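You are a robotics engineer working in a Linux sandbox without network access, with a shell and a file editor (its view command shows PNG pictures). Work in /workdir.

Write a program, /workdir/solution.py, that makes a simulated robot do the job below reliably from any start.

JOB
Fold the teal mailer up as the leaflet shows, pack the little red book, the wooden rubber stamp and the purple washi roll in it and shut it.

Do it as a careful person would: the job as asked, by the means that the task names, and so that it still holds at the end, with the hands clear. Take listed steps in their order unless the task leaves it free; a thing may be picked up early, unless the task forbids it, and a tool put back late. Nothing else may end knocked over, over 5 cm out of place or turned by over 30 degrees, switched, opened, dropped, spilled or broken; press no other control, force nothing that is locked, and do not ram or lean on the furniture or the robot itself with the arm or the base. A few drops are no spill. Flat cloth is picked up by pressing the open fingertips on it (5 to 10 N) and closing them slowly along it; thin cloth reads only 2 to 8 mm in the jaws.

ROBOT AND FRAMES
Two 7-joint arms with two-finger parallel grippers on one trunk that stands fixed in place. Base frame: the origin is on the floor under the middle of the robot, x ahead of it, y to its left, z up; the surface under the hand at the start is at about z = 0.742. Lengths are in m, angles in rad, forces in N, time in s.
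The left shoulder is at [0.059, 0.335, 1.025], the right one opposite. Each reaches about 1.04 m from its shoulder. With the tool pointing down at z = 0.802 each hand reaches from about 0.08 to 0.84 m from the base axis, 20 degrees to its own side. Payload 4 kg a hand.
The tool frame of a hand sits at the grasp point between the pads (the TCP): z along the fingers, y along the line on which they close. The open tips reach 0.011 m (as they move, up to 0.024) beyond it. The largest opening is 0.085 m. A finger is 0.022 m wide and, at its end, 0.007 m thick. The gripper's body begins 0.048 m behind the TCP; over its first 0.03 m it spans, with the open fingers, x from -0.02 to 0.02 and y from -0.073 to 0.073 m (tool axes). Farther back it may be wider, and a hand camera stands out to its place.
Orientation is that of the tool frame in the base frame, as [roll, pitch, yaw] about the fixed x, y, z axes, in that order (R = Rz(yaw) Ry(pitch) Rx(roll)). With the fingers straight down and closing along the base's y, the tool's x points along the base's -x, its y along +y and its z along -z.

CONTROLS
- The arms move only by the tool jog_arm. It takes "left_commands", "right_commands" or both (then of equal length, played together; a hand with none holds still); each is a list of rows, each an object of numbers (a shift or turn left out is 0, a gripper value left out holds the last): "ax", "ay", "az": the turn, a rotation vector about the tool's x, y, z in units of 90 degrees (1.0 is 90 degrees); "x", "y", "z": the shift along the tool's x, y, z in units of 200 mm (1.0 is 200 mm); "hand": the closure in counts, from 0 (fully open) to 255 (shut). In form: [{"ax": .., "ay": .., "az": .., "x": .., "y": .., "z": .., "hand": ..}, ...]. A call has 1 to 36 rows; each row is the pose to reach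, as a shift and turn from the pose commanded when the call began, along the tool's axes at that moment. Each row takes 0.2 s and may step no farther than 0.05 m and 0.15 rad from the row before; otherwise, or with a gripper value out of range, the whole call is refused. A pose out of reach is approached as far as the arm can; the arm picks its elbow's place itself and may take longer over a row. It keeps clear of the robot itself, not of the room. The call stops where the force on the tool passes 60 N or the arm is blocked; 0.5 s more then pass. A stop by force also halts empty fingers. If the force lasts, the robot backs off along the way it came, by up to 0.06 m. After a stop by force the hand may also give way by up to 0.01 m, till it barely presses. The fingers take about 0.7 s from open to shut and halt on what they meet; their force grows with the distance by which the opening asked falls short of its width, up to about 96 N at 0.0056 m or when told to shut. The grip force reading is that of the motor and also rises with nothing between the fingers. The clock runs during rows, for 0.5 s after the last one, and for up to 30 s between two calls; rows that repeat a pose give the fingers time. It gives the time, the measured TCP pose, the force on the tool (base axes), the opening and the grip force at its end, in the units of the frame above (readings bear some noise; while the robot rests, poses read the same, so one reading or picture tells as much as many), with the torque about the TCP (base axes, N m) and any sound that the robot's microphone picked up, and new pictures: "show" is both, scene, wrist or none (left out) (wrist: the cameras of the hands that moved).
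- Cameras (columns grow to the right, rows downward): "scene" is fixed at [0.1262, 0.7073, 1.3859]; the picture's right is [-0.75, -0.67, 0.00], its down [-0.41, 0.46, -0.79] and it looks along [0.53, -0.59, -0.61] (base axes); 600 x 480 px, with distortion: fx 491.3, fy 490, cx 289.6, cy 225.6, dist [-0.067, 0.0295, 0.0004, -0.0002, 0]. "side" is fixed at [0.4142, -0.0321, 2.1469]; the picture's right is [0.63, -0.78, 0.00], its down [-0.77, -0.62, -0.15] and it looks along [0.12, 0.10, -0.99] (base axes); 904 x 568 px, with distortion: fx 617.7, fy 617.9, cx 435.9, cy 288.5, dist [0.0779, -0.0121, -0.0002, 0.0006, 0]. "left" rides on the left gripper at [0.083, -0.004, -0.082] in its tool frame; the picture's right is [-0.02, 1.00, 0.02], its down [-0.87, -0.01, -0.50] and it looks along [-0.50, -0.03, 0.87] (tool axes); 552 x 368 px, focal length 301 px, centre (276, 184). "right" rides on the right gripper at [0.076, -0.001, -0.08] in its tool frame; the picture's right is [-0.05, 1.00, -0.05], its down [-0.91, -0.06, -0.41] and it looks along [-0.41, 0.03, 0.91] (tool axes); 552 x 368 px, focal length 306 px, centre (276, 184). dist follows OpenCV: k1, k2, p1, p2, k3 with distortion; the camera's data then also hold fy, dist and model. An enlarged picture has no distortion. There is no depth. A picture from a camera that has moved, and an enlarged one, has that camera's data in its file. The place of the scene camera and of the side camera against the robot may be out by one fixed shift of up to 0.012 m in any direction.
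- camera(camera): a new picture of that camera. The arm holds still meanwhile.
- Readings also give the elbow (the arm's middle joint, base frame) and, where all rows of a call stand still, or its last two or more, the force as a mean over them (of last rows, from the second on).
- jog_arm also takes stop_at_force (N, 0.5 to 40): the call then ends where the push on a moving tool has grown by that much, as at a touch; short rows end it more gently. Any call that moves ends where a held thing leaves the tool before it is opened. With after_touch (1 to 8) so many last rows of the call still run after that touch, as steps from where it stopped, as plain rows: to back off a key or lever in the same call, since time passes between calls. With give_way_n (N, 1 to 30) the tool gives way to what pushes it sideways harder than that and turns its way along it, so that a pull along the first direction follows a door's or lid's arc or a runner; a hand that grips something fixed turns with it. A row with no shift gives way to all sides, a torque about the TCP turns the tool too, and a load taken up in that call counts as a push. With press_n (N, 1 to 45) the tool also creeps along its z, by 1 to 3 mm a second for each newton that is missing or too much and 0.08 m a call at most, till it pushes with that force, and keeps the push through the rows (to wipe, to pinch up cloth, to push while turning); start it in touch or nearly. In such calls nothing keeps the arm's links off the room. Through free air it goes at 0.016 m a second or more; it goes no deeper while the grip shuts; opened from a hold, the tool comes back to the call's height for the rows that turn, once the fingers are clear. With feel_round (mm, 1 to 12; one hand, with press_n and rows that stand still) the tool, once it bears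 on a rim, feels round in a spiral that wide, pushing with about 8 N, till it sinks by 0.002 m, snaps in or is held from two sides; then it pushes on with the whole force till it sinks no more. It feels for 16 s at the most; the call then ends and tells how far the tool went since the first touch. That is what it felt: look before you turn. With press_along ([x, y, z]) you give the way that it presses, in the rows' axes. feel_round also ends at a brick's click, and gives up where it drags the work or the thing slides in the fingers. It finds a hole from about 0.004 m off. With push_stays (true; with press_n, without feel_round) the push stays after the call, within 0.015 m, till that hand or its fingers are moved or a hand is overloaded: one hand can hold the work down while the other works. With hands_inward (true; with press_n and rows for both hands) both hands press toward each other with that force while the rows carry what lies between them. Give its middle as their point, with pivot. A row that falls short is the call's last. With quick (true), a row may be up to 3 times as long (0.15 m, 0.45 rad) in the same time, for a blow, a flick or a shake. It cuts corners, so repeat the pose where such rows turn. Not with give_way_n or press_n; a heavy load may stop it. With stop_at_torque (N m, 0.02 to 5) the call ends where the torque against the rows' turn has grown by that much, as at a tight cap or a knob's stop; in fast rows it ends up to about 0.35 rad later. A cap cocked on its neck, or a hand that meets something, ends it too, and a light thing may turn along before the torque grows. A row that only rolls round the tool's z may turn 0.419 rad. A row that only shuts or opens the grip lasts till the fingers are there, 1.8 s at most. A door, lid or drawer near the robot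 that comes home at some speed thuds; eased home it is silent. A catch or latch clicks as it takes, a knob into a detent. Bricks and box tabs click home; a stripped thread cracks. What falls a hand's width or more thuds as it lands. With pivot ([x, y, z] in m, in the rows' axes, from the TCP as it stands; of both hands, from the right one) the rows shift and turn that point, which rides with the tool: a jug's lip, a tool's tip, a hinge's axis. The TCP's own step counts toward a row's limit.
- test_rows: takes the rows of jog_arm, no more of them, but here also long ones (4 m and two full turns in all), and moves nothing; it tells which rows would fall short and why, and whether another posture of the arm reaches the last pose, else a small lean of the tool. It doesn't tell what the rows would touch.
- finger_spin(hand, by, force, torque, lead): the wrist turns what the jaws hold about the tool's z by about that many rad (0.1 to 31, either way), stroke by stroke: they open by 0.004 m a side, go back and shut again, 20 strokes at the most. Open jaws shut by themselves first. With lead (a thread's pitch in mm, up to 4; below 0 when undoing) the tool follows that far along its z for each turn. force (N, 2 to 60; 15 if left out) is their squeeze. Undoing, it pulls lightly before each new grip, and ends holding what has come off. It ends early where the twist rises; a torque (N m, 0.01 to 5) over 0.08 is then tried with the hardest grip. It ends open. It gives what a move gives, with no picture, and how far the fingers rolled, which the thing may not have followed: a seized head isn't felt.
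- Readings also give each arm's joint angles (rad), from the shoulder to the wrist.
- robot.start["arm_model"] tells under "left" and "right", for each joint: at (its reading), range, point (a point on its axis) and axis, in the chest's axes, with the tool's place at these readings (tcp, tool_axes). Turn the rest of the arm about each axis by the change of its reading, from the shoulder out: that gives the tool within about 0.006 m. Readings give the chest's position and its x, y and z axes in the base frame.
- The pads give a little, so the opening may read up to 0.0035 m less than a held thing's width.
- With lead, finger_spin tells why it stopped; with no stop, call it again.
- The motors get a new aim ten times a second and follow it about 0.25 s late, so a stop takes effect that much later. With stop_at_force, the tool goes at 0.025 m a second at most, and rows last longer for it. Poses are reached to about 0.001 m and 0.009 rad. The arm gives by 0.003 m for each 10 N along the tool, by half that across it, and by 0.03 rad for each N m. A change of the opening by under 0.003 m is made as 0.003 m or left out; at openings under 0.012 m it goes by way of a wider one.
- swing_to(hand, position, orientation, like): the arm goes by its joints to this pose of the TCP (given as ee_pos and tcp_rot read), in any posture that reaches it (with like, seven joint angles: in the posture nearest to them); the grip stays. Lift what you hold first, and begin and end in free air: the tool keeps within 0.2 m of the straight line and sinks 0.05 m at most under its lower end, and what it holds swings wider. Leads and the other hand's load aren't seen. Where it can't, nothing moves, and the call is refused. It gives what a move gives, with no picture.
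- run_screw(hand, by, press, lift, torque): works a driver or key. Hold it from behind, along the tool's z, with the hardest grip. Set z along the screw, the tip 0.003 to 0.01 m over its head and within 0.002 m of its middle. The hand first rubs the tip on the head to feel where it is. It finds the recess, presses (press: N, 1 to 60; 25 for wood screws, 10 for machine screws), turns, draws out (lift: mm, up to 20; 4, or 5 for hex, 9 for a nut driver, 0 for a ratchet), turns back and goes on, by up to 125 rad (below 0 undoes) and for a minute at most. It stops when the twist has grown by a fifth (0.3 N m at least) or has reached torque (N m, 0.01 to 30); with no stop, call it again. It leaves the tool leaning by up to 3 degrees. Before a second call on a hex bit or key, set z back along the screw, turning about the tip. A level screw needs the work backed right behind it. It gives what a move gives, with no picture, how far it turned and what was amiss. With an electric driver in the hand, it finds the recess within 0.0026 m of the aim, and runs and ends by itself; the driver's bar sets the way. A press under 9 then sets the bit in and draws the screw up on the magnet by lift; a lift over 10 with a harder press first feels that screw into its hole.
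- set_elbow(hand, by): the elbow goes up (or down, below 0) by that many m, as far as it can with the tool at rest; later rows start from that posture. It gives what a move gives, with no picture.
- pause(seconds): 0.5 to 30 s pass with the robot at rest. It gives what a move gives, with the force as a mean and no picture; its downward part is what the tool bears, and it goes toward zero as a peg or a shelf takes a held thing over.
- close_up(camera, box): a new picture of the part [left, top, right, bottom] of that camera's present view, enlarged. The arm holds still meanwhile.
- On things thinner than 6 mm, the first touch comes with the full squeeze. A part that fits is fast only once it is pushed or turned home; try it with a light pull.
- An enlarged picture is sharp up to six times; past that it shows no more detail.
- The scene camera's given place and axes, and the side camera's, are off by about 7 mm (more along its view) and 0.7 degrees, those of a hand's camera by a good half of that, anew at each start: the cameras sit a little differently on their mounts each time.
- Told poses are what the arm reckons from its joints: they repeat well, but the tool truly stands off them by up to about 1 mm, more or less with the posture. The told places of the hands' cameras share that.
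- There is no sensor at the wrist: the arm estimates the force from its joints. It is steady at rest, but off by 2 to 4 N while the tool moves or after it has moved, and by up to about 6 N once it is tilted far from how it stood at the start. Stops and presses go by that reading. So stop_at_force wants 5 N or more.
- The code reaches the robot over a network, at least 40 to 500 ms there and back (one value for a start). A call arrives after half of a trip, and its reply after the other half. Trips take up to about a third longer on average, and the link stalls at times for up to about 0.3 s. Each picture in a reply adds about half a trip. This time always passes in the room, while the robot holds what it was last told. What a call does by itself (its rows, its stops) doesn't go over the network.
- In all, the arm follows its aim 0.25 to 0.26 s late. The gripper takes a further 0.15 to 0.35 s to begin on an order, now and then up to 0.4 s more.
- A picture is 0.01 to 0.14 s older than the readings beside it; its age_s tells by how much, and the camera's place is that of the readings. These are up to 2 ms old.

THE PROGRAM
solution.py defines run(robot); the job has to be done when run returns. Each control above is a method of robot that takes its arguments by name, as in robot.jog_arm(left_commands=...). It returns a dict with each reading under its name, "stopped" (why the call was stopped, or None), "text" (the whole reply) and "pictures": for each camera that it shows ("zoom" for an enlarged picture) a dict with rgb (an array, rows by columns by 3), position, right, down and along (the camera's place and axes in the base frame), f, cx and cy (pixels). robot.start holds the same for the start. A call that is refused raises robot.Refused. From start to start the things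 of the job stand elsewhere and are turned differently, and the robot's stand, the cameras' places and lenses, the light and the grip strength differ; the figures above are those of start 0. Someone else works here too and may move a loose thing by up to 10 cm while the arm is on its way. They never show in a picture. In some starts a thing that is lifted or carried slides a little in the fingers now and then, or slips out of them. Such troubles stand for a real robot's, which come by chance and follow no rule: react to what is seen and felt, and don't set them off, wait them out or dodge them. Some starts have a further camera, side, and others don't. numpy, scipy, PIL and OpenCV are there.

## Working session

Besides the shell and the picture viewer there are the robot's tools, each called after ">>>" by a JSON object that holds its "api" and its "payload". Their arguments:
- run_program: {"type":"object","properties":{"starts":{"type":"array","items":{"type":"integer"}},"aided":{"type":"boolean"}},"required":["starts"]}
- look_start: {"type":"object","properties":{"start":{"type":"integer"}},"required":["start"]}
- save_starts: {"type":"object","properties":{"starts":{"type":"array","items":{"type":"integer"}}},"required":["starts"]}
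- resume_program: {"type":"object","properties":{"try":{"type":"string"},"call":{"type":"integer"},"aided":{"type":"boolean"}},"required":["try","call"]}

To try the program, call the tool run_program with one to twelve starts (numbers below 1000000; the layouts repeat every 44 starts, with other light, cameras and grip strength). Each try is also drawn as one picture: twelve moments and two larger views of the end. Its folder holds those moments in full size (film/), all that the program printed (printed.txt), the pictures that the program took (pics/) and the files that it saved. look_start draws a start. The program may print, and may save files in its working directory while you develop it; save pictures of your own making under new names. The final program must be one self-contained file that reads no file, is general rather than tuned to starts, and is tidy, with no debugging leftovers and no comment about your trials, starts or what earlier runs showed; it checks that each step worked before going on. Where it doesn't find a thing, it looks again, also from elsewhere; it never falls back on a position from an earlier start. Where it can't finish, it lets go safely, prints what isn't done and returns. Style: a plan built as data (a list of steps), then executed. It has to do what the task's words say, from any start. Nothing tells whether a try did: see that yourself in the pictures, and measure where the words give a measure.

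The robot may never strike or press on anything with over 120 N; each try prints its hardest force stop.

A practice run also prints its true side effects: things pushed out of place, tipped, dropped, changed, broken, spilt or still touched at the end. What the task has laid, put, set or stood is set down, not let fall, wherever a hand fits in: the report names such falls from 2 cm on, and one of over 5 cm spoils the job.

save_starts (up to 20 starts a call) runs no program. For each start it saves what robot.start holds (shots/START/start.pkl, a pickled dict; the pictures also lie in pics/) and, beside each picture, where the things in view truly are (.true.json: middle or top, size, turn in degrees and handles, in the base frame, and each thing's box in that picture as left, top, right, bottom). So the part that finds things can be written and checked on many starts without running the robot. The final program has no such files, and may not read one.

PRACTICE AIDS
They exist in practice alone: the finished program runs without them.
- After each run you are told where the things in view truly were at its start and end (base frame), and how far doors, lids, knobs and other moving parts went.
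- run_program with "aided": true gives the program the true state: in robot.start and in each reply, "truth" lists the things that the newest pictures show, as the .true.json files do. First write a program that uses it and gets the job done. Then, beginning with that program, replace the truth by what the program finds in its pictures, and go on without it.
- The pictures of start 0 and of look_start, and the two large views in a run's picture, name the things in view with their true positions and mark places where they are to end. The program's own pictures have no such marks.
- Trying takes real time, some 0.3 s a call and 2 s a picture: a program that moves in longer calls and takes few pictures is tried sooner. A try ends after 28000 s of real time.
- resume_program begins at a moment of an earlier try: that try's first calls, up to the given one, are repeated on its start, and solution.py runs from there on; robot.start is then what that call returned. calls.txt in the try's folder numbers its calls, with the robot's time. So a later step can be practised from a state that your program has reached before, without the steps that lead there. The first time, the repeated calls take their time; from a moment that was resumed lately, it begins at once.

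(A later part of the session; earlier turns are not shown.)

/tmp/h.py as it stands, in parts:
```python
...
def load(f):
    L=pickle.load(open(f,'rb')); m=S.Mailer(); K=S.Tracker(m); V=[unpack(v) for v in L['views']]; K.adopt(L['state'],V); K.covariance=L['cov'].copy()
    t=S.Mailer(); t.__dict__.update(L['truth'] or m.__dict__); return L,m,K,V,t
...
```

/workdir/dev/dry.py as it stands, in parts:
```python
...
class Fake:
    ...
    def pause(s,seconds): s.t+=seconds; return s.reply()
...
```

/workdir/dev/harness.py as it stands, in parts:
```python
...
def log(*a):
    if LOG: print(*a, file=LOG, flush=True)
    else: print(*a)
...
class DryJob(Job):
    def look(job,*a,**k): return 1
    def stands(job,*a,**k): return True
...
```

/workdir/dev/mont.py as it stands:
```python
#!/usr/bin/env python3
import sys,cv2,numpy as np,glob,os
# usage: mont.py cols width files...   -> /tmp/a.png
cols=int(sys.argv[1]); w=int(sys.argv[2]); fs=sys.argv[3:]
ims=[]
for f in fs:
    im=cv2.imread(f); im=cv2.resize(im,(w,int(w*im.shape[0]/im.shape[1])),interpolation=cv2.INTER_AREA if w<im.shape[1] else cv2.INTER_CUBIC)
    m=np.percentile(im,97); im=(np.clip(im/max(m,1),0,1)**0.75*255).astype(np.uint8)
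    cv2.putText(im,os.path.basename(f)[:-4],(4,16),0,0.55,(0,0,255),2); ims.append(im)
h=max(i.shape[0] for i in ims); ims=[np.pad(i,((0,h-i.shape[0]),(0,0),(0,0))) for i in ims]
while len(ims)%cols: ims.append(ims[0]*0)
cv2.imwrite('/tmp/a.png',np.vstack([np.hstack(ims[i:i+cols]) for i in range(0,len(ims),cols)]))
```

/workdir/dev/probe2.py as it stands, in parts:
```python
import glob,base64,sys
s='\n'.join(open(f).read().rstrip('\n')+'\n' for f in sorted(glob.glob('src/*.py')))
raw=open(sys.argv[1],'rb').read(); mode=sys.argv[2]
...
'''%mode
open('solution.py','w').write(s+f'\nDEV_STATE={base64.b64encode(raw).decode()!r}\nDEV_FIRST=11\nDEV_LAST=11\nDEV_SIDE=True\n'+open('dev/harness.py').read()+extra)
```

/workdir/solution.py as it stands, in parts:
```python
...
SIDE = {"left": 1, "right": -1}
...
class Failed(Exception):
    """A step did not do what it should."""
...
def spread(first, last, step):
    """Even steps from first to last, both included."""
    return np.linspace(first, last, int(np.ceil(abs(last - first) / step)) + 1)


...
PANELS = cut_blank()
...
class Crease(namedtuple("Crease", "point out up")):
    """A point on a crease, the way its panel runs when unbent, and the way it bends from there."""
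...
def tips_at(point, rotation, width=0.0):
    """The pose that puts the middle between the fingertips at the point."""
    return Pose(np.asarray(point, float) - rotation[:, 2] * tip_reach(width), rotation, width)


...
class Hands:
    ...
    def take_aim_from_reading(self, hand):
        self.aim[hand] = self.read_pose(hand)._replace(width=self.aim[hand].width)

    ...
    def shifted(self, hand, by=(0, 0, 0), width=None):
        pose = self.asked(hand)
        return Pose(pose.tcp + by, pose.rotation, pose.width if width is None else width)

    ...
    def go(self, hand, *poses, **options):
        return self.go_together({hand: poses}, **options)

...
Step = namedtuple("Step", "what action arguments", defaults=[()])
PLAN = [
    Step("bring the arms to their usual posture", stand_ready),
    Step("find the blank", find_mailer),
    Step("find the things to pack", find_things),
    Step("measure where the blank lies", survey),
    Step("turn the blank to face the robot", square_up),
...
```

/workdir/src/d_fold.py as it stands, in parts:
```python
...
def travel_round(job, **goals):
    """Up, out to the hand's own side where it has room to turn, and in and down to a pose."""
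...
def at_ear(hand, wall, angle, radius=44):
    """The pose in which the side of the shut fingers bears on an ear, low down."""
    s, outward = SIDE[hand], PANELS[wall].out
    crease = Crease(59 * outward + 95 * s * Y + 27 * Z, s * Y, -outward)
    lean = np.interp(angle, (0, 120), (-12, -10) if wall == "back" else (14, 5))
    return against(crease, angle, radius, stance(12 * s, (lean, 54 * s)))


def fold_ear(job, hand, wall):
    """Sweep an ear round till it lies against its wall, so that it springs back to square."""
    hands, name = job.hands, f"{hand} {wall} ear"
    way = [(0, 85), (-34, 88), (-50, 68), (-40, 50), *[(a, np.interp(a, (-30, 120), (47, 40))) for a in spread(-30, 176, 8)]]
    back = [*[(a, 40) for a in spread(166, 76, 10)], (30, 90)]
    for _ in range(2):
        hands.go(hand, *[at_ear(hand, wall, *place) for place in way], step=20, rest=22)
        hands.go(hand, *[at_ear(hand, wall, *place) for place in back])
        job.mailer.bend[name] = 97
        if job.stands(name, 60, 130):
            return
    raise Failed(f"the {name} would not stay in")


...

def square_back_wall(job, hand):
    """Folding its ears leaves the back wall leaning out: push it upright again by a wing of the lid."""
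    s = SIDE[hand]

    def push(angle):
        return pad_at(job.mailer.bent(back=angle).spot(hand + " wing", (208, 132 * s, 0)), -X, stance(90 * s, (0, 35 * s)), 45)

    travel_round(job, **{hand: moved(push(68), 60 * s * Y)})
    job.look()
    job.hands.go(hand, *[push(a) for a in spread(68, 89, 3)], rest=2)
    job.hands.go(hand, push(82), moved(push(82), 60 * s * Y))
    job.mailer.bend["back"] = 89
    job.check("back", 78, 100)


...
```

```bash
cd /workdir && cut -c1-200 $(ls -d runs/*_start2007 | tail -1)/log.txt
```

```text
== 11 probe
111 209s sync
clock: 208.9
left_ee_pos: [0.5045, 0.4485, 0.7811]
left_tcp_rot: [2.177, -0.004, 0.386]
left_wrist_force: [1.1, -1.1, 0.4]
left_mean force: [1.01, -1.14, 0.39]
left_wrist_torque: [-0.21, -0.04, 0.02]
left_gripper_width: 0.0
left_gripper_force: 29.4
left_joint angles: [-0.988, 1.066, -0.307, 1.656, -0.724, 1.019, 0.965]
left_elbow: [0.257, 0.6401, 1.2299]
right_ee_pos: [0.4508, 0.1687, 0.8076]
right_tcp_rot: [-3.115, 0.436, -1.386]
right_wrist_force: [0.4, 0.0, 3.2]
right_mean force: [0.08, 1.59, 3.99]
right_wrist_torque: [0.66, -0.06, -0.16]
right_gripper_width: 0.0029
right_gripper_force: 32.8
right_joint angles: [0.747, 0.855, 0.023, 1.461, -0.628, 0.663, -1.656]
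right_elbow: [0.2969, -0.118, 1.301]
chest position: [0.0001, -0.0, 1.0248]
chest axes: [[1.0, 0.0, 0.0], [0.0, 1.0, 0.0], [0.0, 0.0, 1.0]]
   start (501.0 230.4 10.1) 0 {'front': 89, 'back': 84, 'lid': -11, 'lw': 0, 'lbe': -45} tips (46 195 27) J (-0.99 1.07 -0.31 1.66 -0.72 1.02 0.96)
116   LOOK moved(1 1 -0) 0.97 zerr-0.4 front=89 back=85 lid=-11 lfe=-45 lbe=-47 rfe=-46 rbe=-46
119   LOOK moved(-0 0 0) 0.96
120 214s probe L(121.6 159.7 27.3) e(-0.4 1.0 0.3) F(1 -1 -0) w0.0
   -34 (501.0 230.4 10.1) 0 {'front': 89, 'back': 84, 'lid': -10, 'lw': 0, 'lbe': -45} tips (122 159 27) J (-0.85 1.12 -0.33 1.48 -0.75 1.03 0.83)
123 216s probe L(104.0 123.2 27.3) e(-0.2 0.9 0.3) F(0 -1 -0) w0.0
   -40 (501.0 230.0 9.9) 0 {'front': 89, 'back': 94, 'lid': -9, 'lw': 0, 'lbe': -35} tips (104 124 27) J (-0.83 1.09 -0.36 1.60 -0.80 0.92 0.88)
126 217s probe L(90.4 133.2 27.0) e(-0.3 0.7 0.0) F(1 -2 -0) w0.0
   -22 (500.8 230.2 10.2) 0 {'front': 89, 'back': 94, 'lid': -9, 'lw': 0, 'lbe': -21} tips (91 133 27) J (-0.87 1.08 -0.36 1.63 -0.79 0.92 0.91)
129 218s probe L(77.0 140.0 26.4) e(-0.0 0.8 -0.6) F(1 -2 -0) w0.0
   -6 (500.8 230.2 10.2) 0 {'front': 89, 'back': 94, 'lid': -9, 'lw': 0, 'lbe': -7} tips (78 140 26) J (-0.89 1.08 -0.36 1.67 -0.79 0.92 0.93)
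132 220s probe L(64.3 142.7 27.1) e(0.3 1.1 0.1) F(2 -1 -1) w0.0
   10 (500.6 230.4 10.2) 0 {'front': 89, 'back': 94, 'lid': -9, 'lw': 0, 'lbe': 6} tips (65 142 27) J (-0.92 1.07 -0.36 1.70 -0.79 0.91 0.96)
135 221s probe L(51.4 140.5 27.4) e(-0.4 -0.2 0.3) F(1 -1 0) w0.0
   25 (500.6 230.4 10.2) 0 {'front': 89, 'back': 94, 'lid': -9, 'lw': 0, 'lbe': 21} tips (53 140 27) J (-0.93 1.06 -0.36 1.74 -0.79 0.90 0.97)
138 222s probe L(41.3 138.7 26.9) e(1.2 2.2 -0.1) F(5 0 -1) w0.0
   41 (499.2 230.8 10.8) 0 {'front': 89, 'back': 95, 'lid': -9, 'lw': 0, 'lbe': 31} tips (45 137 26) J (-0.95 1.05 -0.37 1.78 -0.80 0.87 1.00)
141 224s probe L(33.9 135.3 27.2) e(4.0 6.8 0.2) F(9 6 2) w0.0
   57 (497.8 229.4 11.0) 0 {'front': 89, 'back': 94, 'lid': -9, 'lw': 0, 'lbe': 37} tips (40 135 27) J (-0.95 1.04 -0.38 1.82 -0.81 0.85 1.02)
144 225s probe L(22.6 120.0 27.0) e(0.7 2.8 0.0) F(3 2 -0) w0.0 rF(-4 -3 6)
   73 (497.2 227.8 10.8) 0 {'front': 90, 'back': 92, 'lid': -9, 'lw': 0, 'lbe': 64} tips (29 122 27) J (-0.95 1.04 -0.39 1.86 -0.83 0.82 1.03)
147 226s probe L(17.7 104.7 27.0) e(-0.2 1.0 0.0) F(2 -1 -1) w0.0 rF(-4 -4 6)
   89 (498.0 227.6 10.5) 0 {'front': 90, 'back': 92, 'lid': -9, 'lw': 0, 'lbe': 82} tips (22 107 27) J (-0.94 1.04 -0.41 1.90 -0.85 0.78 1.05)
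150 228s probe L(17.6 90.3 26.7) e(-0.4 -0.2 -0.4) F(1 1 -1) w0.0
   105 (500.6 228.4 9.8) 0 {'front': 89, 'back': 92, 'lid': -9, 'lw': 0, 'lbe': 99} tips (18 92 26) J (-0.91 1.04 -0.42 1.90 -0.86 0.76 1.04)
153 229s probe L(20.0 83.0 26.8) e(-0.1 0.7 -0.3) F(1 2 0) w0.0
   121 (502.6 228.2 9.5) 0 {'front': 89, 'back': 91, 'lid': -9, 'lw': 0, 'lbe': 110} tips (18 86 26) J (-0.90 1.04 -0.43 1.91 -0.87 0.75 1.04)
156 230s probe L(23.2 74.1 27.1) e(-0.2 0.4 -0.0) F(0 0 -2) w0.0
   136 (503.0 227.8 9.3) 0 {'front': 89, 'back': 90, 'lid': -9, 'lw': 0, 'lbe': 125} tips (21 77 27) J (-0.89 1.04 -0.44 1.91 -0.89 0.73 1.04)
159 232s probe L(29.3 66.2 26.5) e(0.0 0.7 -0.6) F(0 0 -1) w0.0
   152 (503.8 227.8 9.3) 0 {'front': 88, 'back': 86, 'lid': -9, 'lw': 0, 'lbe': 139} tips (26 70 26) J (-0.87 1.05 -0.45 1.90 -0.90 0.72 1.03)
162 233s probe L(37.8 58.9 27.1) e(0.0 0.3 -0.0) F(0 -1 -1) w0.0
   168 (504.0 227.8 9.3) 0 {'front': 88, 'back': 82, 'lid': -9, 'lw': 0, 'lbe': 154} tips (35 62 27) J (-0.85 1.05 -0.46 1.88 -0.91 0.72 1.01)
165 234s probe L(43.1 56.5 27.1) e(0.1 0.6 -0.0) F(0 -1 -0) w0.0
   176 (504.0 228.2 9.3) 0 {'front': 88, 'back': 82, 'lid': -9, 'lw': 0, 'lbe': 164} tips (40 60 27) J (-0.83 1.05 -0.45 1.87 -0.91 0.72 1.00)
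```

```bash
cd /workdir && python3 - <<'EOF'
p='src/d_fold.py'; s=open(p).read()
s=s.replace('''    """The pose in which the side of the shut fingers bears on an ear, low down."""
    s, outward = SIDE[hand], PANELS[wall].out
    crease = Crease(59 * outward + 95 * s * Y + 27 * Z, s * Y, -outward)
''','''    """The pose in which the side of the shut fingers bears on an ear. They rise on the way, so that its corner does not dig in."""
    s, outward = SIDE[hand], PANELS[wall].out
    crease = Crease(59 * outward + 95 * s * Y + np.interp(angle, (10, 70), (18, 30)) * Z, s * Y, -outward)
''')
open(p,'w').write(s)
EOF
python3 dev/probe2.py runs/072_start2007/state_11.pkl 2 && python3 -m py_compile solution.py
```

```text
(no output)
```

>>> {"api": "resume_program", "payload": {"try": "070_start2007", "call": 119, "aided": true}}

```text
start 2007: the program ran to its end; ended at 235 s after 57 calls; force stops 0; side effects: mailer front is still touched; mailer left back ear is still touched; picture: runs/074_start2007/film.png
truly, at the start (base frame, m): teal mailer middle [0.339, 0.202, 0.742], turned -77.0 degrees; little red book middle [0.598, -0.184, 0.754], turned -82.0 degrees; teal mailer inside top [0.343, 0.203, 0.743], turned -77.0 degrees; wooden rubber stamp middle [0.486, -0.208, 0.755], turned -157.0 degrees; purple washi roll middle [0.396, -0.204, 0.755], turned -24.0 degrees; order board middle [0.498, -0.189, 0.747], turned -82.0 degrees; teal mailer right back ear middle [0.457, 0.104, 0.742], turned to 0.0 degrees (shut 90.0, open 0.0); teal mailer back wall middle [0.432, 0.223, 0.742], turned to -0.0 degrees (shut 90.0, open 0.0); teal mailer right inner wall middle [0.386, -0.007, 0.742], turned to 0.0 degrees (shut 90.0, open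 0.0); teal mailer right outer wall middle [0.368, 0.07, 0.742], turned to -0.0 degrees (shut 90.0, open 0.0); teal mailer right lid wing middle [0.548, 0.132, 0.742], turned to 0.0 degrees (shut 90.0, open 0.0); teal mailer lid middle [0.523, 0.244, 0.742], turned to -0.0 degrees (shut 90.0, open 0.0); teal mailer right wall top middle [0.377, 0.031, 0.742], turned to 0.0 degrees (shut 90.0, open 0.0); folded red t-shirt middle [0.717, -0.351, 0.77]; folded red t-shirt middle [0.716, -0.343, 0.75]; teal mailer right front ear middle [0.274, 0.063, 0.742], turned to -0.0 degrees (shut 90.0, open 0.0)
truly, at the end (base frame, m): teal mailer middle [0.504, 0.229, 0.742], turned -81.0 degrees; little red book middle [0.598, -0.184, 0.754], turned -82.0 degrees; teal mailer inside top [0.508, 0.229, 0.743], turned -81.0 degrees; wooden rubber stamp middle [0.486, -0.208, 0.755], turned -157.0 degrees; purple washi roll middle [0.396, -0.204, 0.755], turned -24.0 degrees; teal mailer left back ear middle [0.548, 0.306, 0.778], turned to 163.5 degrees (shut 90.0, open 0.0); teal mailer front wall middle [0.444, 0.219, 0.778], turned to 88.5 degrees (shut 90.0, open 0.0); teal mailer right front ear middle [0.445, 0.103, 0.776], turned to -44.6 degrees (shut 90.0, open 0.0); teal mailer left outer wall middle [0.481, 0.362, 0.742], turned to 0.1 degrees (shut 90.0, open 0.0); teal mailer back wall middle [0.567, 0.239, 0.778], turned to 81.3 degrees (shut 90.0, open 0.0); teal mailer left lid wing middle [0.571, 0.356, 0.869], turned to -0.0 degrees (shut 90.0, open 0.0); teal mailer left wall top middle [0.475, 0.401, 0.742], turned to 0.1 degrees (shut 90.0, open 0.0); teal mailer left front ear middle [0.407, 0.328, 0.776], turned to -44.6 degrees (shut 90.0, open 0.0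); teal mailer right outer wall middle [0.526, 0.095, 0.742], turned to 0.3 degrees (shut 90.0, open 0.0); teal mailer lid middle [0.59, 0.243, 0.869], turned to -9.0 degrees (shut 90.0, open 0.0); teal mailer left inner wall middle [0.468, 0.44, 0.742], turned to 0.1 degrees (shut 90.0, open 0.0)
truly, parts that move: teal mailer right back ear turns from 90 (shut) to 0 (open) degrees: 0 at the start, -44.6 to 0 on the way, -44.6 at the end; teal mailer back wall turns from 90 (shut) to 0 (open) degrees: -0 at the start, -0 to 93.4 on the way, 81.3 at the end; teal mailer right inner wall turns from 90 (shut) to 0 (open) degrees: 0 at the start, 0 to 0 on the way, 0 at the end; teal mailer right outer wall turns from 90 (shut) to 0 (open) degrees: -0 at the start, -0 to 0.4 on the way, 0.3 at the end; teal mailer right lid wing turns from 90 (shut) to 0 (open) degrees: 0 at the start, 0 to 0 on the way, 0 at the end; teal mailer lid turns from 90 (shut) to 0 (open) degrees: -0 at the start, -9 to -0 on the way, -9 at the end; teal mailer right wall top turns from 90 (shut) to 0 (open) degrees: 0 at the start, -0.5 to 0 on the way, -0.5 at the end; teal mailer right front ear turns from 90 (shut) to 0 (open) degrees: -0 at the start, -44.6 to -0 on the way, -44.6 at the end
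```

```bash
cd /workdir && cut -c1-150 $(ls -d runs/*_start2007 | tail -1)/log.txt | sed -n '24,$p' | sed 's/ J (.*//'
```

```text
   start (501.0 230.4 10.1) 0 {'front': 89, 'back': 84, 'lid': -11, 'lw': 0, 'lbe': -45} tips (46 195 27)
116   LOOK moved(1 1 -0) 0.97 zerr-0.3 front=89 back=85 lid=-11 lfe=-45 lbe=-47 rfe=-46 rbe=-46
119   LOOK moved(-0 -0 0) 0.97
120 214s probe L(122.4 159.1 17.8) e(0.5 0.4 -0.2) F(1 -1 -0) w0.0
   -34 (501.0 230.4 10.1) 0 {'front': 89, 'back': 84, 'lid': -10, 'lw': 0, 'lbe': -45} tips (123 159 17)
123 215s probe L(104.9 122.8 18.1) e(0.7 0.3 0.2) F(3 -1 -0) w0.0
   -40 (500.2 230.0 10.1) 0 {'front': 89, 'back': 93, 'lid': -9, 'lw': 0, 'lbe': -35} tips (106 123 18)
126 217s probe L(90.6 133.2 18.2) e(-0.2 0.7 0.2) F(2 -1 0) w0.0
   -22 (500.4 230.0 10.1) 0 {'front': 89, 'back': 93, 'lid': -9, 'lw': 0, 'lbe': -20} tips (92 133 18)
129 219s probe L(77.3 139.4 18.1) e(0.2 0.2 0.1) F(2 -1 -0) w0.0
   -6 (500.8 230.0 10.1) 0 {'front': 89, 'back': 93, 'lid': -9, 'lw': 0, 'lbe': -5} tips (78 139 18)
132 220s probe L(64.3 141.3 18.1) e(0.3 -0.4 0.1) F(2 -1 -1) w0.0
   10 (500.6 230.2 10.2) 0 {'front': 89, 'back': 93, 'lid': -9, 'lw': 0, 'lbe': 7} tips (65 141 18)
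135 221s probe L(51.8 140.3 21.4) e(-0.0 -0.5 0.2) F(1 -2 0) w0.0
   25 (500.6 230.2 10.2) 0 {'front': 89, 'back': 93, 'lid': -9, 'lw': 0, 'lbe': 22} tips (53 140 21)
138 223s probe L(40.2 136.4 24.3) e(0.1 -0.0 -0.0) F(1 1 -0) w0.0
   41 (500.6 230.2 10.2) 0 {'front': 89, 'back': 93, 'lid': -9, 'lw': 0, 'lbe': 38} tips (41 136 24)
141 224s probe L(30.7 130.8 26.9) e(1.0 2.3 -0.5) F(4 2 -0) w0.0
   57 (500.0 230.0 10.6) 1 {'front': 90, 'back': 93, 'lid': -9, 'lw': 0, 'lbe': 48} tips (33 131 27)
144 225s probe L(21.8 117.5 29.6) e(0.1 0.3 -0.3) F(1 1 -1) w0.0
   73 (500.2 229.6 10.2) 1 {'front': 90, 'back': 92, 'lid': -9, 'lw': 0, 'lbe': 69} tips (23 118 29)
147 227s probe L(17.5 103.2 29.5) e(-0.3 -0.5 -0.5) F(2 0 -1) w0.0
   89 (501.0 229.6 10.1) 0 {'front': 89, 'back': 92, 'lid': -9, 'lw': 0, 'lbe': 86} tips (18 104 29)
150 228s probe L(18.1 90.3 30.0) e(-0.1 -0.3 -0.1) F(1 0 -2) w0.0
   105 (501.6 229.2 9.7) 0 {'front': 89, 'back': 91, 'lid': -9, 'lw': 0, 'lbe': 101} tips (17 92 30)
153 229s probe L(20.4 81.9 30.3) e(0.4 -0.4 0.2) F(2 2 -0) w0.0
   121 (502.0 229.0 9.5) 0 {'front': 89, 'back': 90, 'lid': -9, 'lw': 0, 'lbe': 114} tips (19 84 30)
156 230s probe L(23.3 73.2 29.5) e(-0.1 -0.5 -0.6) F(-0 1 -2) w0.0 rF(-0 -2 7)
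   136 (502.6 229.0 9.6) 0 {'front': 89, 'back': 90, 'lid': -9, 'lw': 0, 'lbe': 129} tips (21 75 29)
159 232s probe L(29.5 64.6 29.6) e(0.3 -0.9 -0.5) F(0 -0 -1) w0.0
   152 (503.0 228.8 9.3) 0 {'front': 88, 'back': 86, 'lid': -9, 'lw': 0, 'lbe': 142} tips (27 67 29)
162 233s probe L(37.8 58.1 30.0) e(0.0 -0.5 -0.1) F(1 -1 -0) w0.0
   168 (503.4 228.8 9.5) 0 {'front': 88, 'back': 82, 'lid': -9, 'lw': 0, 'lbe': 156} tips (35 60 30)
165 234s probe L(43.2 55.8 30.1) e(0.2 -0.3 0.0) F(1 -0 -1) w0.0
   176 (503.6 228.6 9.5) 0 {'front': 88, 'back': 81, 'lid': -9, 'lw': 0, 'lbe': 163} tips (40 58 30)
```

```bash
cd /workdir && python3 - <<'EOF'
p='src/d_fold.py'; s=open(p).read()
a=s.index('def fold_ear(job, hand, wall):'); b=s.index('def square_back_wall')
s=s[:a]+'''def lean_back_wall_out(job, hand):
    """Push the back wall out a little, so that its ear swings clear over the flat side wall."""
    outside = at_ear(hand, "back", 15, 100)
    inside = [tips_at((x, 84 * SIDE[hand], 42), outside.rotation) for x in (15, 54, 30)]
    job.hands.go(hand, *inside, outside, step=20)
    job.mailer.bend["back"] = 83
    job.look()


def fold_ear(job, hand, wall):
    """Sweep an ear round till it lies against its wall, so that it springs back to square."""
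    hands, name = job.hands, f"{hand} {wall} ear"
    way = [(0, 85), (-34, 88), (-50, 68), (-40, 50), *[(a, np.interp(a, (-30, 120), (47, 40))) for a in spread(-30, 176, 8)]]
    for attempt in range(3):
        if wall == "back" and (attempt or job.mailer.bend["back"] > 85):
            lean_back_wall_out(job, hand)
        swept = hands.go(hand, *[at_ear(hand, wall, *place) for place in way], step=20, rest=22, stop_at_force=15 + 4 * attempt)
        back = [at_ear(hand, wall, a, 40) for a in spread(166, 76, 10)] if swept else [hands.shifted(hand, 60 * SIDE[hand] * Y)]
        hands.go(hand, *back, at_ear(hand, wall, 30, 90))
        job.mailer.bend[name] = 97 if swept else 10
        if job.stands(name, 60, 130):
            return
    raise Failed(f"the {name} would not stay in")


def fold_ears(job, hand):
    travel_round(job, **{hand: at_ear(hand, "back", 15, 100)})
    job.look()
    fold_ear(job, hand, "back")
    fold_ear(job, hand, "front")


'''+s[b:]
open(p,'w').write(s)
EOF
cat > dev/probe3.py <<'EOF'
import glob,base64,sys
s='\n'.join(open(f).read().rstrip('\n')+'\n' for f in sorted(glob.glob('src/*.py')))
raw=open(sys.argv[1],'rb').read()
s=s.replace('np.interp(angle, (10, 70), (18, 30))','(27 if FORCED else np.interp(angle, (10, 70), (18, 30)))').replace('stop_at_force=15 + 4 * attempt','stop_at_force=FORCED.pop() if FORCED else 15 + 4 * attempt')
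extra='''
FORCED=[7]
def probe(job):
    hands=job.hands
    hands.reading = job.robot.pause(seconds=0.5)
    hands.take_aim_from_reading('left')
    hands.aim['left']=hands.aim['left']._replace(width=0)
    job.look('back','lid',slid=10); job.mailer.bend['back']=84.5
    fold_ear(job,'left','back'); fold_ear(job,'left','front')
PLAN[11]=Step('probe',probe)
'''
open('solution.py','w').write(s+f'\nDEV_STATE={base64.b64encode(raw).decode()!r}\nDEV_FIRST=11\nDEV_LAST=16\nDEV_SIDE=True\n'+open('dev/harness.py').read()+extra)
EOF
python3 dev/probe3.py runs/072_start2007/state_11.pkl && python3 -m py_compile solution.py
```

```text
(no output)
```

>>> {"api": "resume_program", "payload": {"try": "070_start2007", "call": 119, "aided": true}}

```text
start 2007: the program ran to its end; ended at 400 s after 91 calls; force stops 0; side effects: mailer front is still touched; picture: runs/075_start2007/film.png
truly, at the start (base frame, m): teal mailer middle [0.339, 0.202, 0.742], turned -77.0 degrees; little red book middle [0.598, -0.184, 0.754], turned -82.0 degrees; teal mailer inside top [0.343, 0.203, 0.743], turned -77.0 degrees; wooden rubber stamp middle [0.486, -0.208, 0.755], turned -157.0 degrees; purple washi roll middle [0.396, -0.204, 0.755], turned -24.0 degrees; order board middle [0.498, -0.189, 0.747], turned -82.0 degrees; teal mailer right back ear middle [0.457, 0.104, 0.742], turned to 0.0 degrees (shut 90.0, open 0.0); teal mailer back wall middle [0.432, 0.223, 0.742], turned to -0.0 degrees (shut 90.0, open 0.0); teal mailer right inner wall middle [0.386, -0.007, 0.742], turned to 0.0 degrees (shut 90.0, open 0.0); teal mailer right outer wall middle [0.368, 0.07, 0.742], turned to -0.0 degrees (shut 90.0, open 0.0); teal mailer right lid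 wing middle [0.548, 0.132, 0.742], turned to 0.0 degrees (shut 90.0, open 0.0); teal mailer lid middle [0.523, 0.244, 0.742], turned to -0.0 degrees (shut 90.0, open 0.0); teal mailer right wall top middle [0.377, 0.031, 0.742], turned to 0.0 degrees (shut 90.0, open 0.0); folded red t-shirt middle [0.717, -0.351, 0.77]; folded red t-shirt middle [0.716, -0.343, 0.75]; teal mailer right front ear middle [0.274, 0.063, 0.742], turned to -0.0 degrees (shut 90.0, open 0.0)
truly, at the end (base frame, m): teal mailer middle [0.499, 0.229, 0.742], turned -79.0 degrees; little red book middle [0.598, -0.184, 0.754], turned -82.0 degrees; teal mailer inside top [0.503, 0.23, 0.744], turned -79.0 degrees; wooden rubber stamp middle [0.486, -0.208, 0.755], turned -157.0 degrees; purple washi roll middle [0.396, -0.204, 0.755], turned -24.0 degrees; teal mailer left front ear middle [0.449, 0.312, 0.777], turned to 99.8 degrees (shut 90.0, open 0.0); teal mailer front wall middle [0.44, 0.218, 0.778], turned to 89.6 degrees (shut 90.0, open 0.0); teal mailer left back ear middle [0.514, 0.325, 0.778], turned to 97.2 degrees (shut 90.0, open 0.0); teal mailer left outer wall middle [0.474, 0.362, 0.743], turned to 0.5 degrees (shut 90.0, open 0.0); teal mailer back wall middle [0.556, 0.24, 0.78], turned to 90.2 degrees (shut 90.0, open 0.0); teal mailer left wall top middle [0.467, 0.401, 0.743], turned to 0.7 degrees (shut 90.0, open 0.0); teal mailer right front ear middle [0.484, 0.13, 0.777], turned to 89.5 degrees (shut 90.0, open 0.0); teal mailer lid middle [0.564, 0.241, 0.873], turned to -8.8 degrees (shut 90.0, open 0.0); teal mailer left lid wing middle [0.543, 0.354, 0.873], turned to -0.0 degrees (shut 90.0, open 0.0); teal mailer right inner wall middle [0.515, 0.139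, 0.779], turned to 87.4 degrees (shut 90.0, open 0.0); teal mailer right wall top middle [0.516, 0.135, 0.815], turned to 92.0 degrees (shut 90.0, open 0.0)
truly, parts that move: teal mailer right back ear turns from 90 (shut) to 0 (open) degrees: 0 at the start, -43.2 to 161.1 on the way, 89.5 at the end; teal mailer back wall turns from 90 (shut) to 0 (open) degrees: -0 at the start, -0 to 95.9 on the way, 90.2 at the end; teal mailer right inner wall turns from 90 (shut) to 0 (open) degrees: 0 at the start, 0 to 110.7 on the way, 87.4 at the end; teal mailer right outer wall turns from 90 (shut) to 0 (open) degrees: -0 at the start, -0 to 90.4 on the way, 89.6 at the end; teal mailer right lid wing turns from 90 (shut) to 0 (open) degrees: 0 at the start, 0 to 0.2 on the way, 0.2 at the end; teal mailer lid turns from 90 (shut) to 0 (open) degrees: -0 at the start, -8.8 to -0 on the way, -8.8 at the end; teal mailer right wall top turns from 90 (shut) to 0 (open) degrees: 0 at the start, -0.5 to 99.1 on the way, 92 at the end; teal mailer right front ear turns from 90 (shut) to 0 (open) degrees: -0 at the start, -44.6 to 172 on the way, 89.5 at the end
```

```bash
cd /workdir && cut -c1-170 $(ls -d runs/*_start2007 | tail -1)/log.txt
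```

```text
== 11 probe
111 209s probe
114   LOOK moved(1 1 -0) 0.97 zerr-0.3 front=89 back=86 lid=-12 lfe=-45 lbe=-47 rfe=-47 rbe=-46
115 220s fold_ear L(41.9 139.1 27.6) e(-1.6 83.0 0.5) F(3 0 0) w0.0 J(-0.9 1.0 -0.4 1.8 -0.8 0.9 1.0)
   ! stopped in row 20 (left hand): the force on the tool changed by as much as was asked
116 221s fold_ear L(25.2 179.4 21.7) e(-0.1 -0.2 -0.3) F(0 -1 1) w0.0
119   LOOK moved(-2 0 1) 0.62 back=87[96] lbe=15[5]
120 226s lean_back_wall_out L(44.9 195.3 18.2) e(-0.5 0.4 -0.8) F(0 -1 -1) w0.0
123   LOOK moved(0 -1 -0) 0.94 back=85 lid=-9[-11] lbe=8[5]
124 239s fold_ear L(42.1 55.6 29.7) e(-0.8 -0.4 -0.4) F(-1 -1 -2) w0.0
125 244s fold_ear L(42.5 55.8 29.6) e(-0.4 -0.2 -0.5) F(-0 -1 -2) w0.0
126 247s fold_ear L(25.1 179.3 20.5) e(-0.2 -0.3 -1.4) F(1 -0 -0) w0.0
129   LOOK moved(-0 0 0) 0.92 lbe=97 rbe=-43
130 263s fold_ear L(-35.0 61.6 29.3) e(-0.8 0.1 -0.8) F(1 1 -2) w0.0
131 269s fold_ear L(-43.0 56.3 29.2) e(-0.2 0.2 -0.9) F(3 1 -2) w0.0
132 272s fold_ear L(-26.3 180.0 21.5) e(-0.2 0.0 -0.5) F(2 -1 -1) w0.0
135   LOOK moved(0 1 0) 0.94 lfe=99
== 12 change hands
136 277s go_freely L(-66.2 41.9 44.3) e(-1.4 0.0 -0.7) F(0 -0 0) w43.5
137 282s hold_front_wall L(-59.8 41.9 44.2) e(-0.0 -0.1 -0.7) F(-1 1 -1) w2.9 g32
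138 284s hold_front_wall R(-59.3 -42.3 46.4) e(0.5 0.0 0.2) F(-1 -3 -0) w30.1
139 285s hold_front_wall L(-59.7 41.6 43.9) e(0.0 -0.4 3.0) F(-1 1 13) w2.9 g32
142   LOOK moved(-0 -1 -0) 0.98
== 13 fold the right ears in
143 291s go_freely lF(1 -2 10) R(44.4 -195.4 19.4) e(-1.1 -0.5 0.4) F(-0 -0 -2) w0.0
146   LOOK moved(-0 1 0) 0.97
147 304s fold_ear lF(0 -3 7) R(43.0 -56.5 31.4) e(-0.1 -0.4 1.4) F(-2 0 -2) w0.0
148 309s fold_ear lF(0 1 8) R(43.1 -56.7 31.2) e(-0.0 -0.7 1.2) F(-2 0 -2) w0.0
149 312s fold_ear R(24.6 -179.5 21.9) e(-0.9 0.0 -0.2) F(1 0 -2) w0.0
152   LOOK moved(0 0 0) 0.93 back=74 lid=-10 rbe=96[93]
153 328s fold_ear lF(1 0 8) R(-33.5 -61.4 30.1) e(0.4 0.0 0.1) F(-1 -1 -3) w0.0
154 333s fold_ear lF(0 -2 7) R(-41.9 -56.2 30.3) e(0.6 -0.2 0.3) F(1 -1 -1) w0.0
155 336s fold_ear lF(1 -2 8) R(-26.9 -180.6 22.1) e(-0.8 -0.7 0.1) F(0 -1 1) w0.0
158   LOOK moved(-1 -0 0) 0.94 rfe=97[100]
== 14 set the back wall upright
159 341s go_freely R(103.2 -192.4 134.6) e(-0.4 -0.4 0.4) F(-0 -1 -1) w45.6
162   LOOK moved(0 -0 -0) 0.93
163 345s square_back_wall R(50.6 -132.5 150.1) e(-0.1 -0.5 0.6) F(1 1 0) w45.6
164 346s square_back_wall R(67.7 -191.9 147.0) e(-0.9 0.1 0.3) F(-0 -1 -1) w45.6
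167   LOOK moved(0 0 0) 0.94 back=89
== 15 raise the right outer wall
168 351s go_freely R(-20.4 -266.9 31.2) e(-0.5 -0.0 0.1) F(-1 -3 -2) w0.0
171   LOOK moved(-0 -0 0) 0.95
172 355s raise_side L(-59.3 48.1 50.3) e(-0.2 -0.1 -1.0) F(-0 -0 -1) w2.9 g32 R(-20.3 -242.0 6.1) e(-0.5 -0.1 -0.0) F(-0 -2 -0) w0.0
173 356s raise_side L(-59.1 42.7 43.6) e(-0.0 0.3 2.8) F(-1 1 10) w2.9 g32
174 361s raise_side lF(-1 -0 9) R(-19.7 -140.4 121.0) e(0.2 -0.3 0.3) F(-2 -3 -2) w74.9
177   LOOK moved(-0 0 -0) 0.95 ro=86 rt=6 ri=6
== 16 roll the right inner wall in
178 367s roll_side lF(2 -1 7) R(-19.5 -77.8 31.1) e(0.6 0.3 1.6) F(-0 -0 1) w49.6
179 372s roll_side lF(1 -1 7) R(-18.6 -92.6 26.0) e(1.3 3.4 4.9) F(-3 0 7) w19.5 g28 T(1.4 0.0 0.0)
182   LOOK moved(-1 -1 -0) 0.93 rfe=90[93] rbe=90[93] ro=90 rt=73 ri=107[98]
183 374s roll_side R(-18.6 -93.0 25.5) e(1.4 3.0 4.4) F(-2 0 5) w18.4 g19 T(1.3 -0.1 0.1)
184 376s roll_side R(-12.7 -92.1 22.2) e(-2.8 6.9 15.1) F(-10 2 22) w15.7 g12
185 378s roll_side R(-12.2 -91.8 21.1) e(-2.3 7.1 14.0) F(-9 3 20) w15.7 g11
186 380s roll_side lF(2 -2 7) R(-10.1 -99.6 20.6) e(0.3 -0.4 0.4) F(-0 0 -1) w34.7
187 385s roll_side lF(1 -1 7) R(-19.3 -96.0 23.0) e(0.5 0.5 2.0) F(-2 -0 1) w14.1 g15
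190   LOOK moved(-1 -0 -0) 0.93 ERR(-1.5 -0.3 -0.2) ri=107[110]
191 387s roll_side lF(2 1 8) R(-19.3 -96.3 23.0) e(0.5 0.2 2.1) F(1 -1 2) w12.8 g12
192 390s roll_side R(-10.2 -97.3 12.6) e(-0.2 1.8 5.6) F(-4 1 6) w14.1
   ! heard: click, click
193 391s press R(-9.7 -96.1 11.8) e(0.1 3.0 12.7) F(-7 -2 18) w13.6
194 392s press R(-9.8 -95.8 11.4) e(0.1 3.2 18.7) F(-9 -4 26) w13.6
195 393s press R(-9.7 -95.5 11.3) e(0.2 3.4 21.4) F(-10 -5 30) w13.6
196 394s roll_side R(-9.7 -95.4 11.3) e(0.2 3.5 21.4) F(-9 -5 30) w13.6
197 397s roll_side lF(2 -4 8) R(-9.9 -99.6 20.6) e(0.4 -0.3 0.4) F(-1 1 -2) w34.7
198 400s roll_side lF(0 -3 8) R(-40.4 -240.2 120.9) e(-0.6 -0.2 0.9) F(-1 -2 -1) w0.0
201   LOOK moved(0 -0 0) 0.96 ERR(-1.5 -0.1 -0.5) rt=90 ri=90[87]
```

```bash
cd /workdir && for d in runs/05[6-9]_* runs/061_* runs/068_*; do [ -f $d/log.txt ] || continue; awk -v d=$(basename $d) '/^== /{p=($0~/inner wall in/); if(p){n++;k=0}} p&&/roll_side/{k++; if(k==2){match($0,/ w[0-9.]+/); w[n]=substr($0,RSTART,RLENGTH)}} p&&/LOOK/{c[n]++} END{printf "%s %s%s %s%s | ", d, c[1]-1,w[1], c[2]-1,w[2]}' $d/log.txt; done; echo; ls runs/075_start2007/pics | sed -n '/png/p' | tail -9 | head -3
```

```text
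059_start10 1 w2.9 1 w12.8 | 059_start125 1 w13.1 1 w12.8 | 059_start23 1 w13.2 1 w12.9 | 059_start26 1 w12.5 1 w12.9 | 059_start33 1 w13.3 1 w13.3 | 059_start34 1 w12.9 1 w13.3 | 059_start37 1 w12.4 1 w12.8 | 059_start78 1 w13.3 1 w13.3 | 059_start81 1 w12.7 1 w13.7 | 061_start15 1 w12.9 1 w12.9 | 061_start16 1 w13.3 1 w13.3 | 061_start17 1 w12.1 1 w12.8 | 061_start19 1 w12.8 1 w12.8 | 061_start20 1 w12.9 1 w12.9 | 061_start22 1 w12.9 1 w12.4 | 061_start24 1 w13.2 1 w13.2 | 061_start27 1 w13.7 1 w13.9 | 061_start28 1 w12.3 1 w12.7 | 061_start31 1 w13.3 1 w13.3 | 061_start445 1 w13.5 1 w49.2 | 061_start5 1 w2.9 1 w18.7 | 068_start1000 1 w13.1 1 w13.7 | 068_start1003 1 w2.9 1 w13.4 | 068_start1007 1 w12.8 1 w12.8 | 068_start1010 1 w14.8 1 w12.4 | 068_start1012 1 w13.6 1 w12.7 | 068_start1015 1 w13.3 1 w14.8 | 068_start466 1 w13.6 1 w12.8 | 068_start467 1 w13.2 1 w13.2 | 
224_zoom.png
225_left.png
226_right.png
```

```bash
cd /workdir && python3 - <<'EOF'
import glob,pickle,re
K=('front','back','lid','right front ear','right back ear','right outer','right top','right inner')
def show(d,steps):
    step=None
    for l in open(d+'/log.txt'):
        m=re.match(r'== (\d+)',l)
        if m: step=int(m[1])
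        m=re.match(r'(\d+) +LOOK',l)
        if m and step in steps:
            t=pickle.load(open(f'{d}/look_{int(m[1]):03d}.pkl','rb'))['truth']
            print(d[5:],step,m[1],*[f"{t['bend'][k]:6.1f}"+('?' if hasattr(t['bend'][k],'dtype') else ' ') for k in K])
for d in ('075_start2007','068_start1000','068_start1007','068_start1003'): show('runs/'+d,(15,16))
EOF
dev/s 68 1000 16 16 | head -5;  dev/s 61 5 19 19 | head -8; dev/s 61 27 16 16 | head -6; python3 dev/mont.py 3 560 runs/075_start2007/pics/22[456]_*.png
```

```text
075_start2007 15 171   89.1    90.4    -8.7    99.8    95.7?    0.0?   -0.5     0.4 
075_start2007 15 177   88.9    90.3    -8.2?   99.8    92.9    85.3     6.7     6.1 
075_start2007 16 182   88.8    90.2    -8.3?   92.7    92.9    90.4    73.0    98.5 
075_start2007 16 190   88.9    90.2    -8.2?   90.0    90.0    90.3    69.7   110.4 
075_start2007 16 201   89.6    90.2    -8.8    89.5    90.0?   90.0?   92.0    87.4 
068_start1000 15 169   88.7    89.8    -6.1    99.4    96.2?   -0.0?   -0.2     0.3 
068_start1000 15 175   88.8    89.8    -5.1?   99.4    94.2    84.9     6.9     6.3 
068_start1000 16 180   88.6    89.8    -5.5?   90.0    90.0    90.3    73.0   107.1 
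068_start1000 16 190   89.6    89.8    -6.1    89.5    90.0?   90.0?   86.4    93.1 
068_start1007 15 168   88.8    88.1    -6.8   100.1    94.4?    0.0?   -0.4     0.3 
068_start1007 15 174   88.7    87.7    -6.5?  100.1    93.4    86.2     6.2     5.7 
068_start1007 16 179   88.9    87.3    -6.8?   90.0    90.0    90.3    70.2   109.8 
068_start1007 16 189   89.2    88.3    -6.8    89.5    90.0?   90.0?   87.3    92.1 
068_start1003 15 164   88.7    90.2    -7.8    99.7    95.0?   -0.0?   -0.1     0.1 
068_start1003 15 170   88.9    90.1    -6.9?   99.7    95.0    85.9     6.9     6.3 
068_start1003 16 176   88.6    90.1    -7.0?   90.0    90.0    90.3    72.4   107.7 
068_start1003 16 186   90.1    90.1    -7.7    89.5    90.0?   90.0?   87.1    92.3 
# 068_start1000
== 16 roll the right inner wall in
176 336s roll_side lF(1 -2 9) R(-20.2 -78.3 30.1) e(-0.1 -0.1 0.7) F(0 -1 5) w49.1
177 340s roll_side lF(1 -1 10) R(-19.2 -96.2 23.1) e(0.7 0.4 2.1) F(-1 -2 7) w13.1 g14
180 LOOK(0 0 0) 0.95 rfe=90 rbe=90 ro=90 rt=73 ri=107
# 061_start5
== 19 roll the left inner wall in
204 382s roll_side L(-19.6 77.1 30.5) e(0.5 -1.0 1.1) F(2 0 2) w49.3
205 387s roll_side L(-19.8 93.5 22.8) e(0.1 -2.6 1.8) F(0 -3 3) w18.7 g24 T(-1.4 0.1 -0.3)
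208 LOOK(0 1 0) 0.93 lfe=90 lbe=90 lo=90 lt=73 li=107[102]
209 391s roll_side L(-20.0 96.6 20.7) e(-0.1 -0.3 -0.3) F(-2 -1 2) w14.4 g4
210 392s roll_side L(-14.3 97.4 19.8) e(-2.0 -3.0 13.5) F(-2 -1 2) w13.7 J(0.3 0.6 0.3 2.2 -0.2 0.1 -0.1)
   ! stopped in row 3 (left hand): the held thing left the tool
# 061_start27
== 16 roll the right inner wall in
171 354s roll_side lF(-1 -2 10) R(-19.7 -78.6 32.9) e(0.4 -0.3 3.7) F(1 -4 8) w48.0 g2
172 359s roll_side lF(1 -1 10) R(-19.0 -97.0 26.5) e(0.9 -0.2 5.5) F(1 -2 10) w13.7 g13
175 LOOK(0 -1 0) 0.93 rfe=90 rbe=90 ro=90 rt=73 ri=107
176 363s roll_side lF(1 -2 10) R(-20.2 -96.9 21.6) e(-0.1 -0.0 0.6) F(1 -2 0) w13.7
```

View /tmp/a.png

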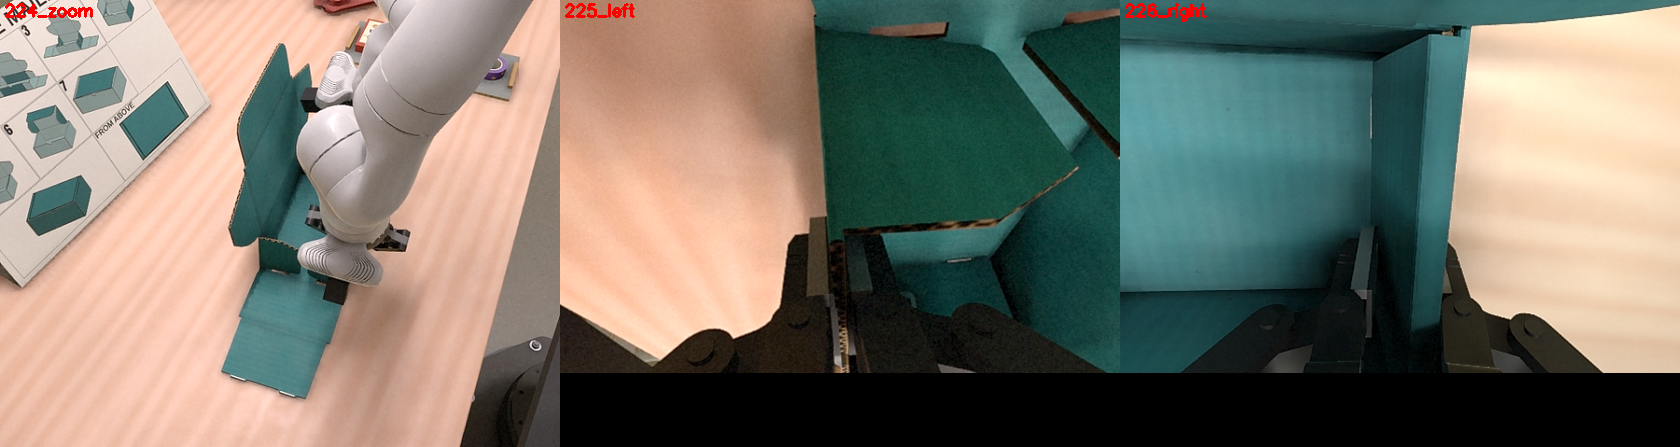

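```bash
cd /workdir && dev/final; grep -n "DEV_\|truth\|pickle\|open(\|FORCED" solution.py; cp solution.py dev/final_076.py
```

```text
unused def run
1781 lines 140 max width 0 over 140
```

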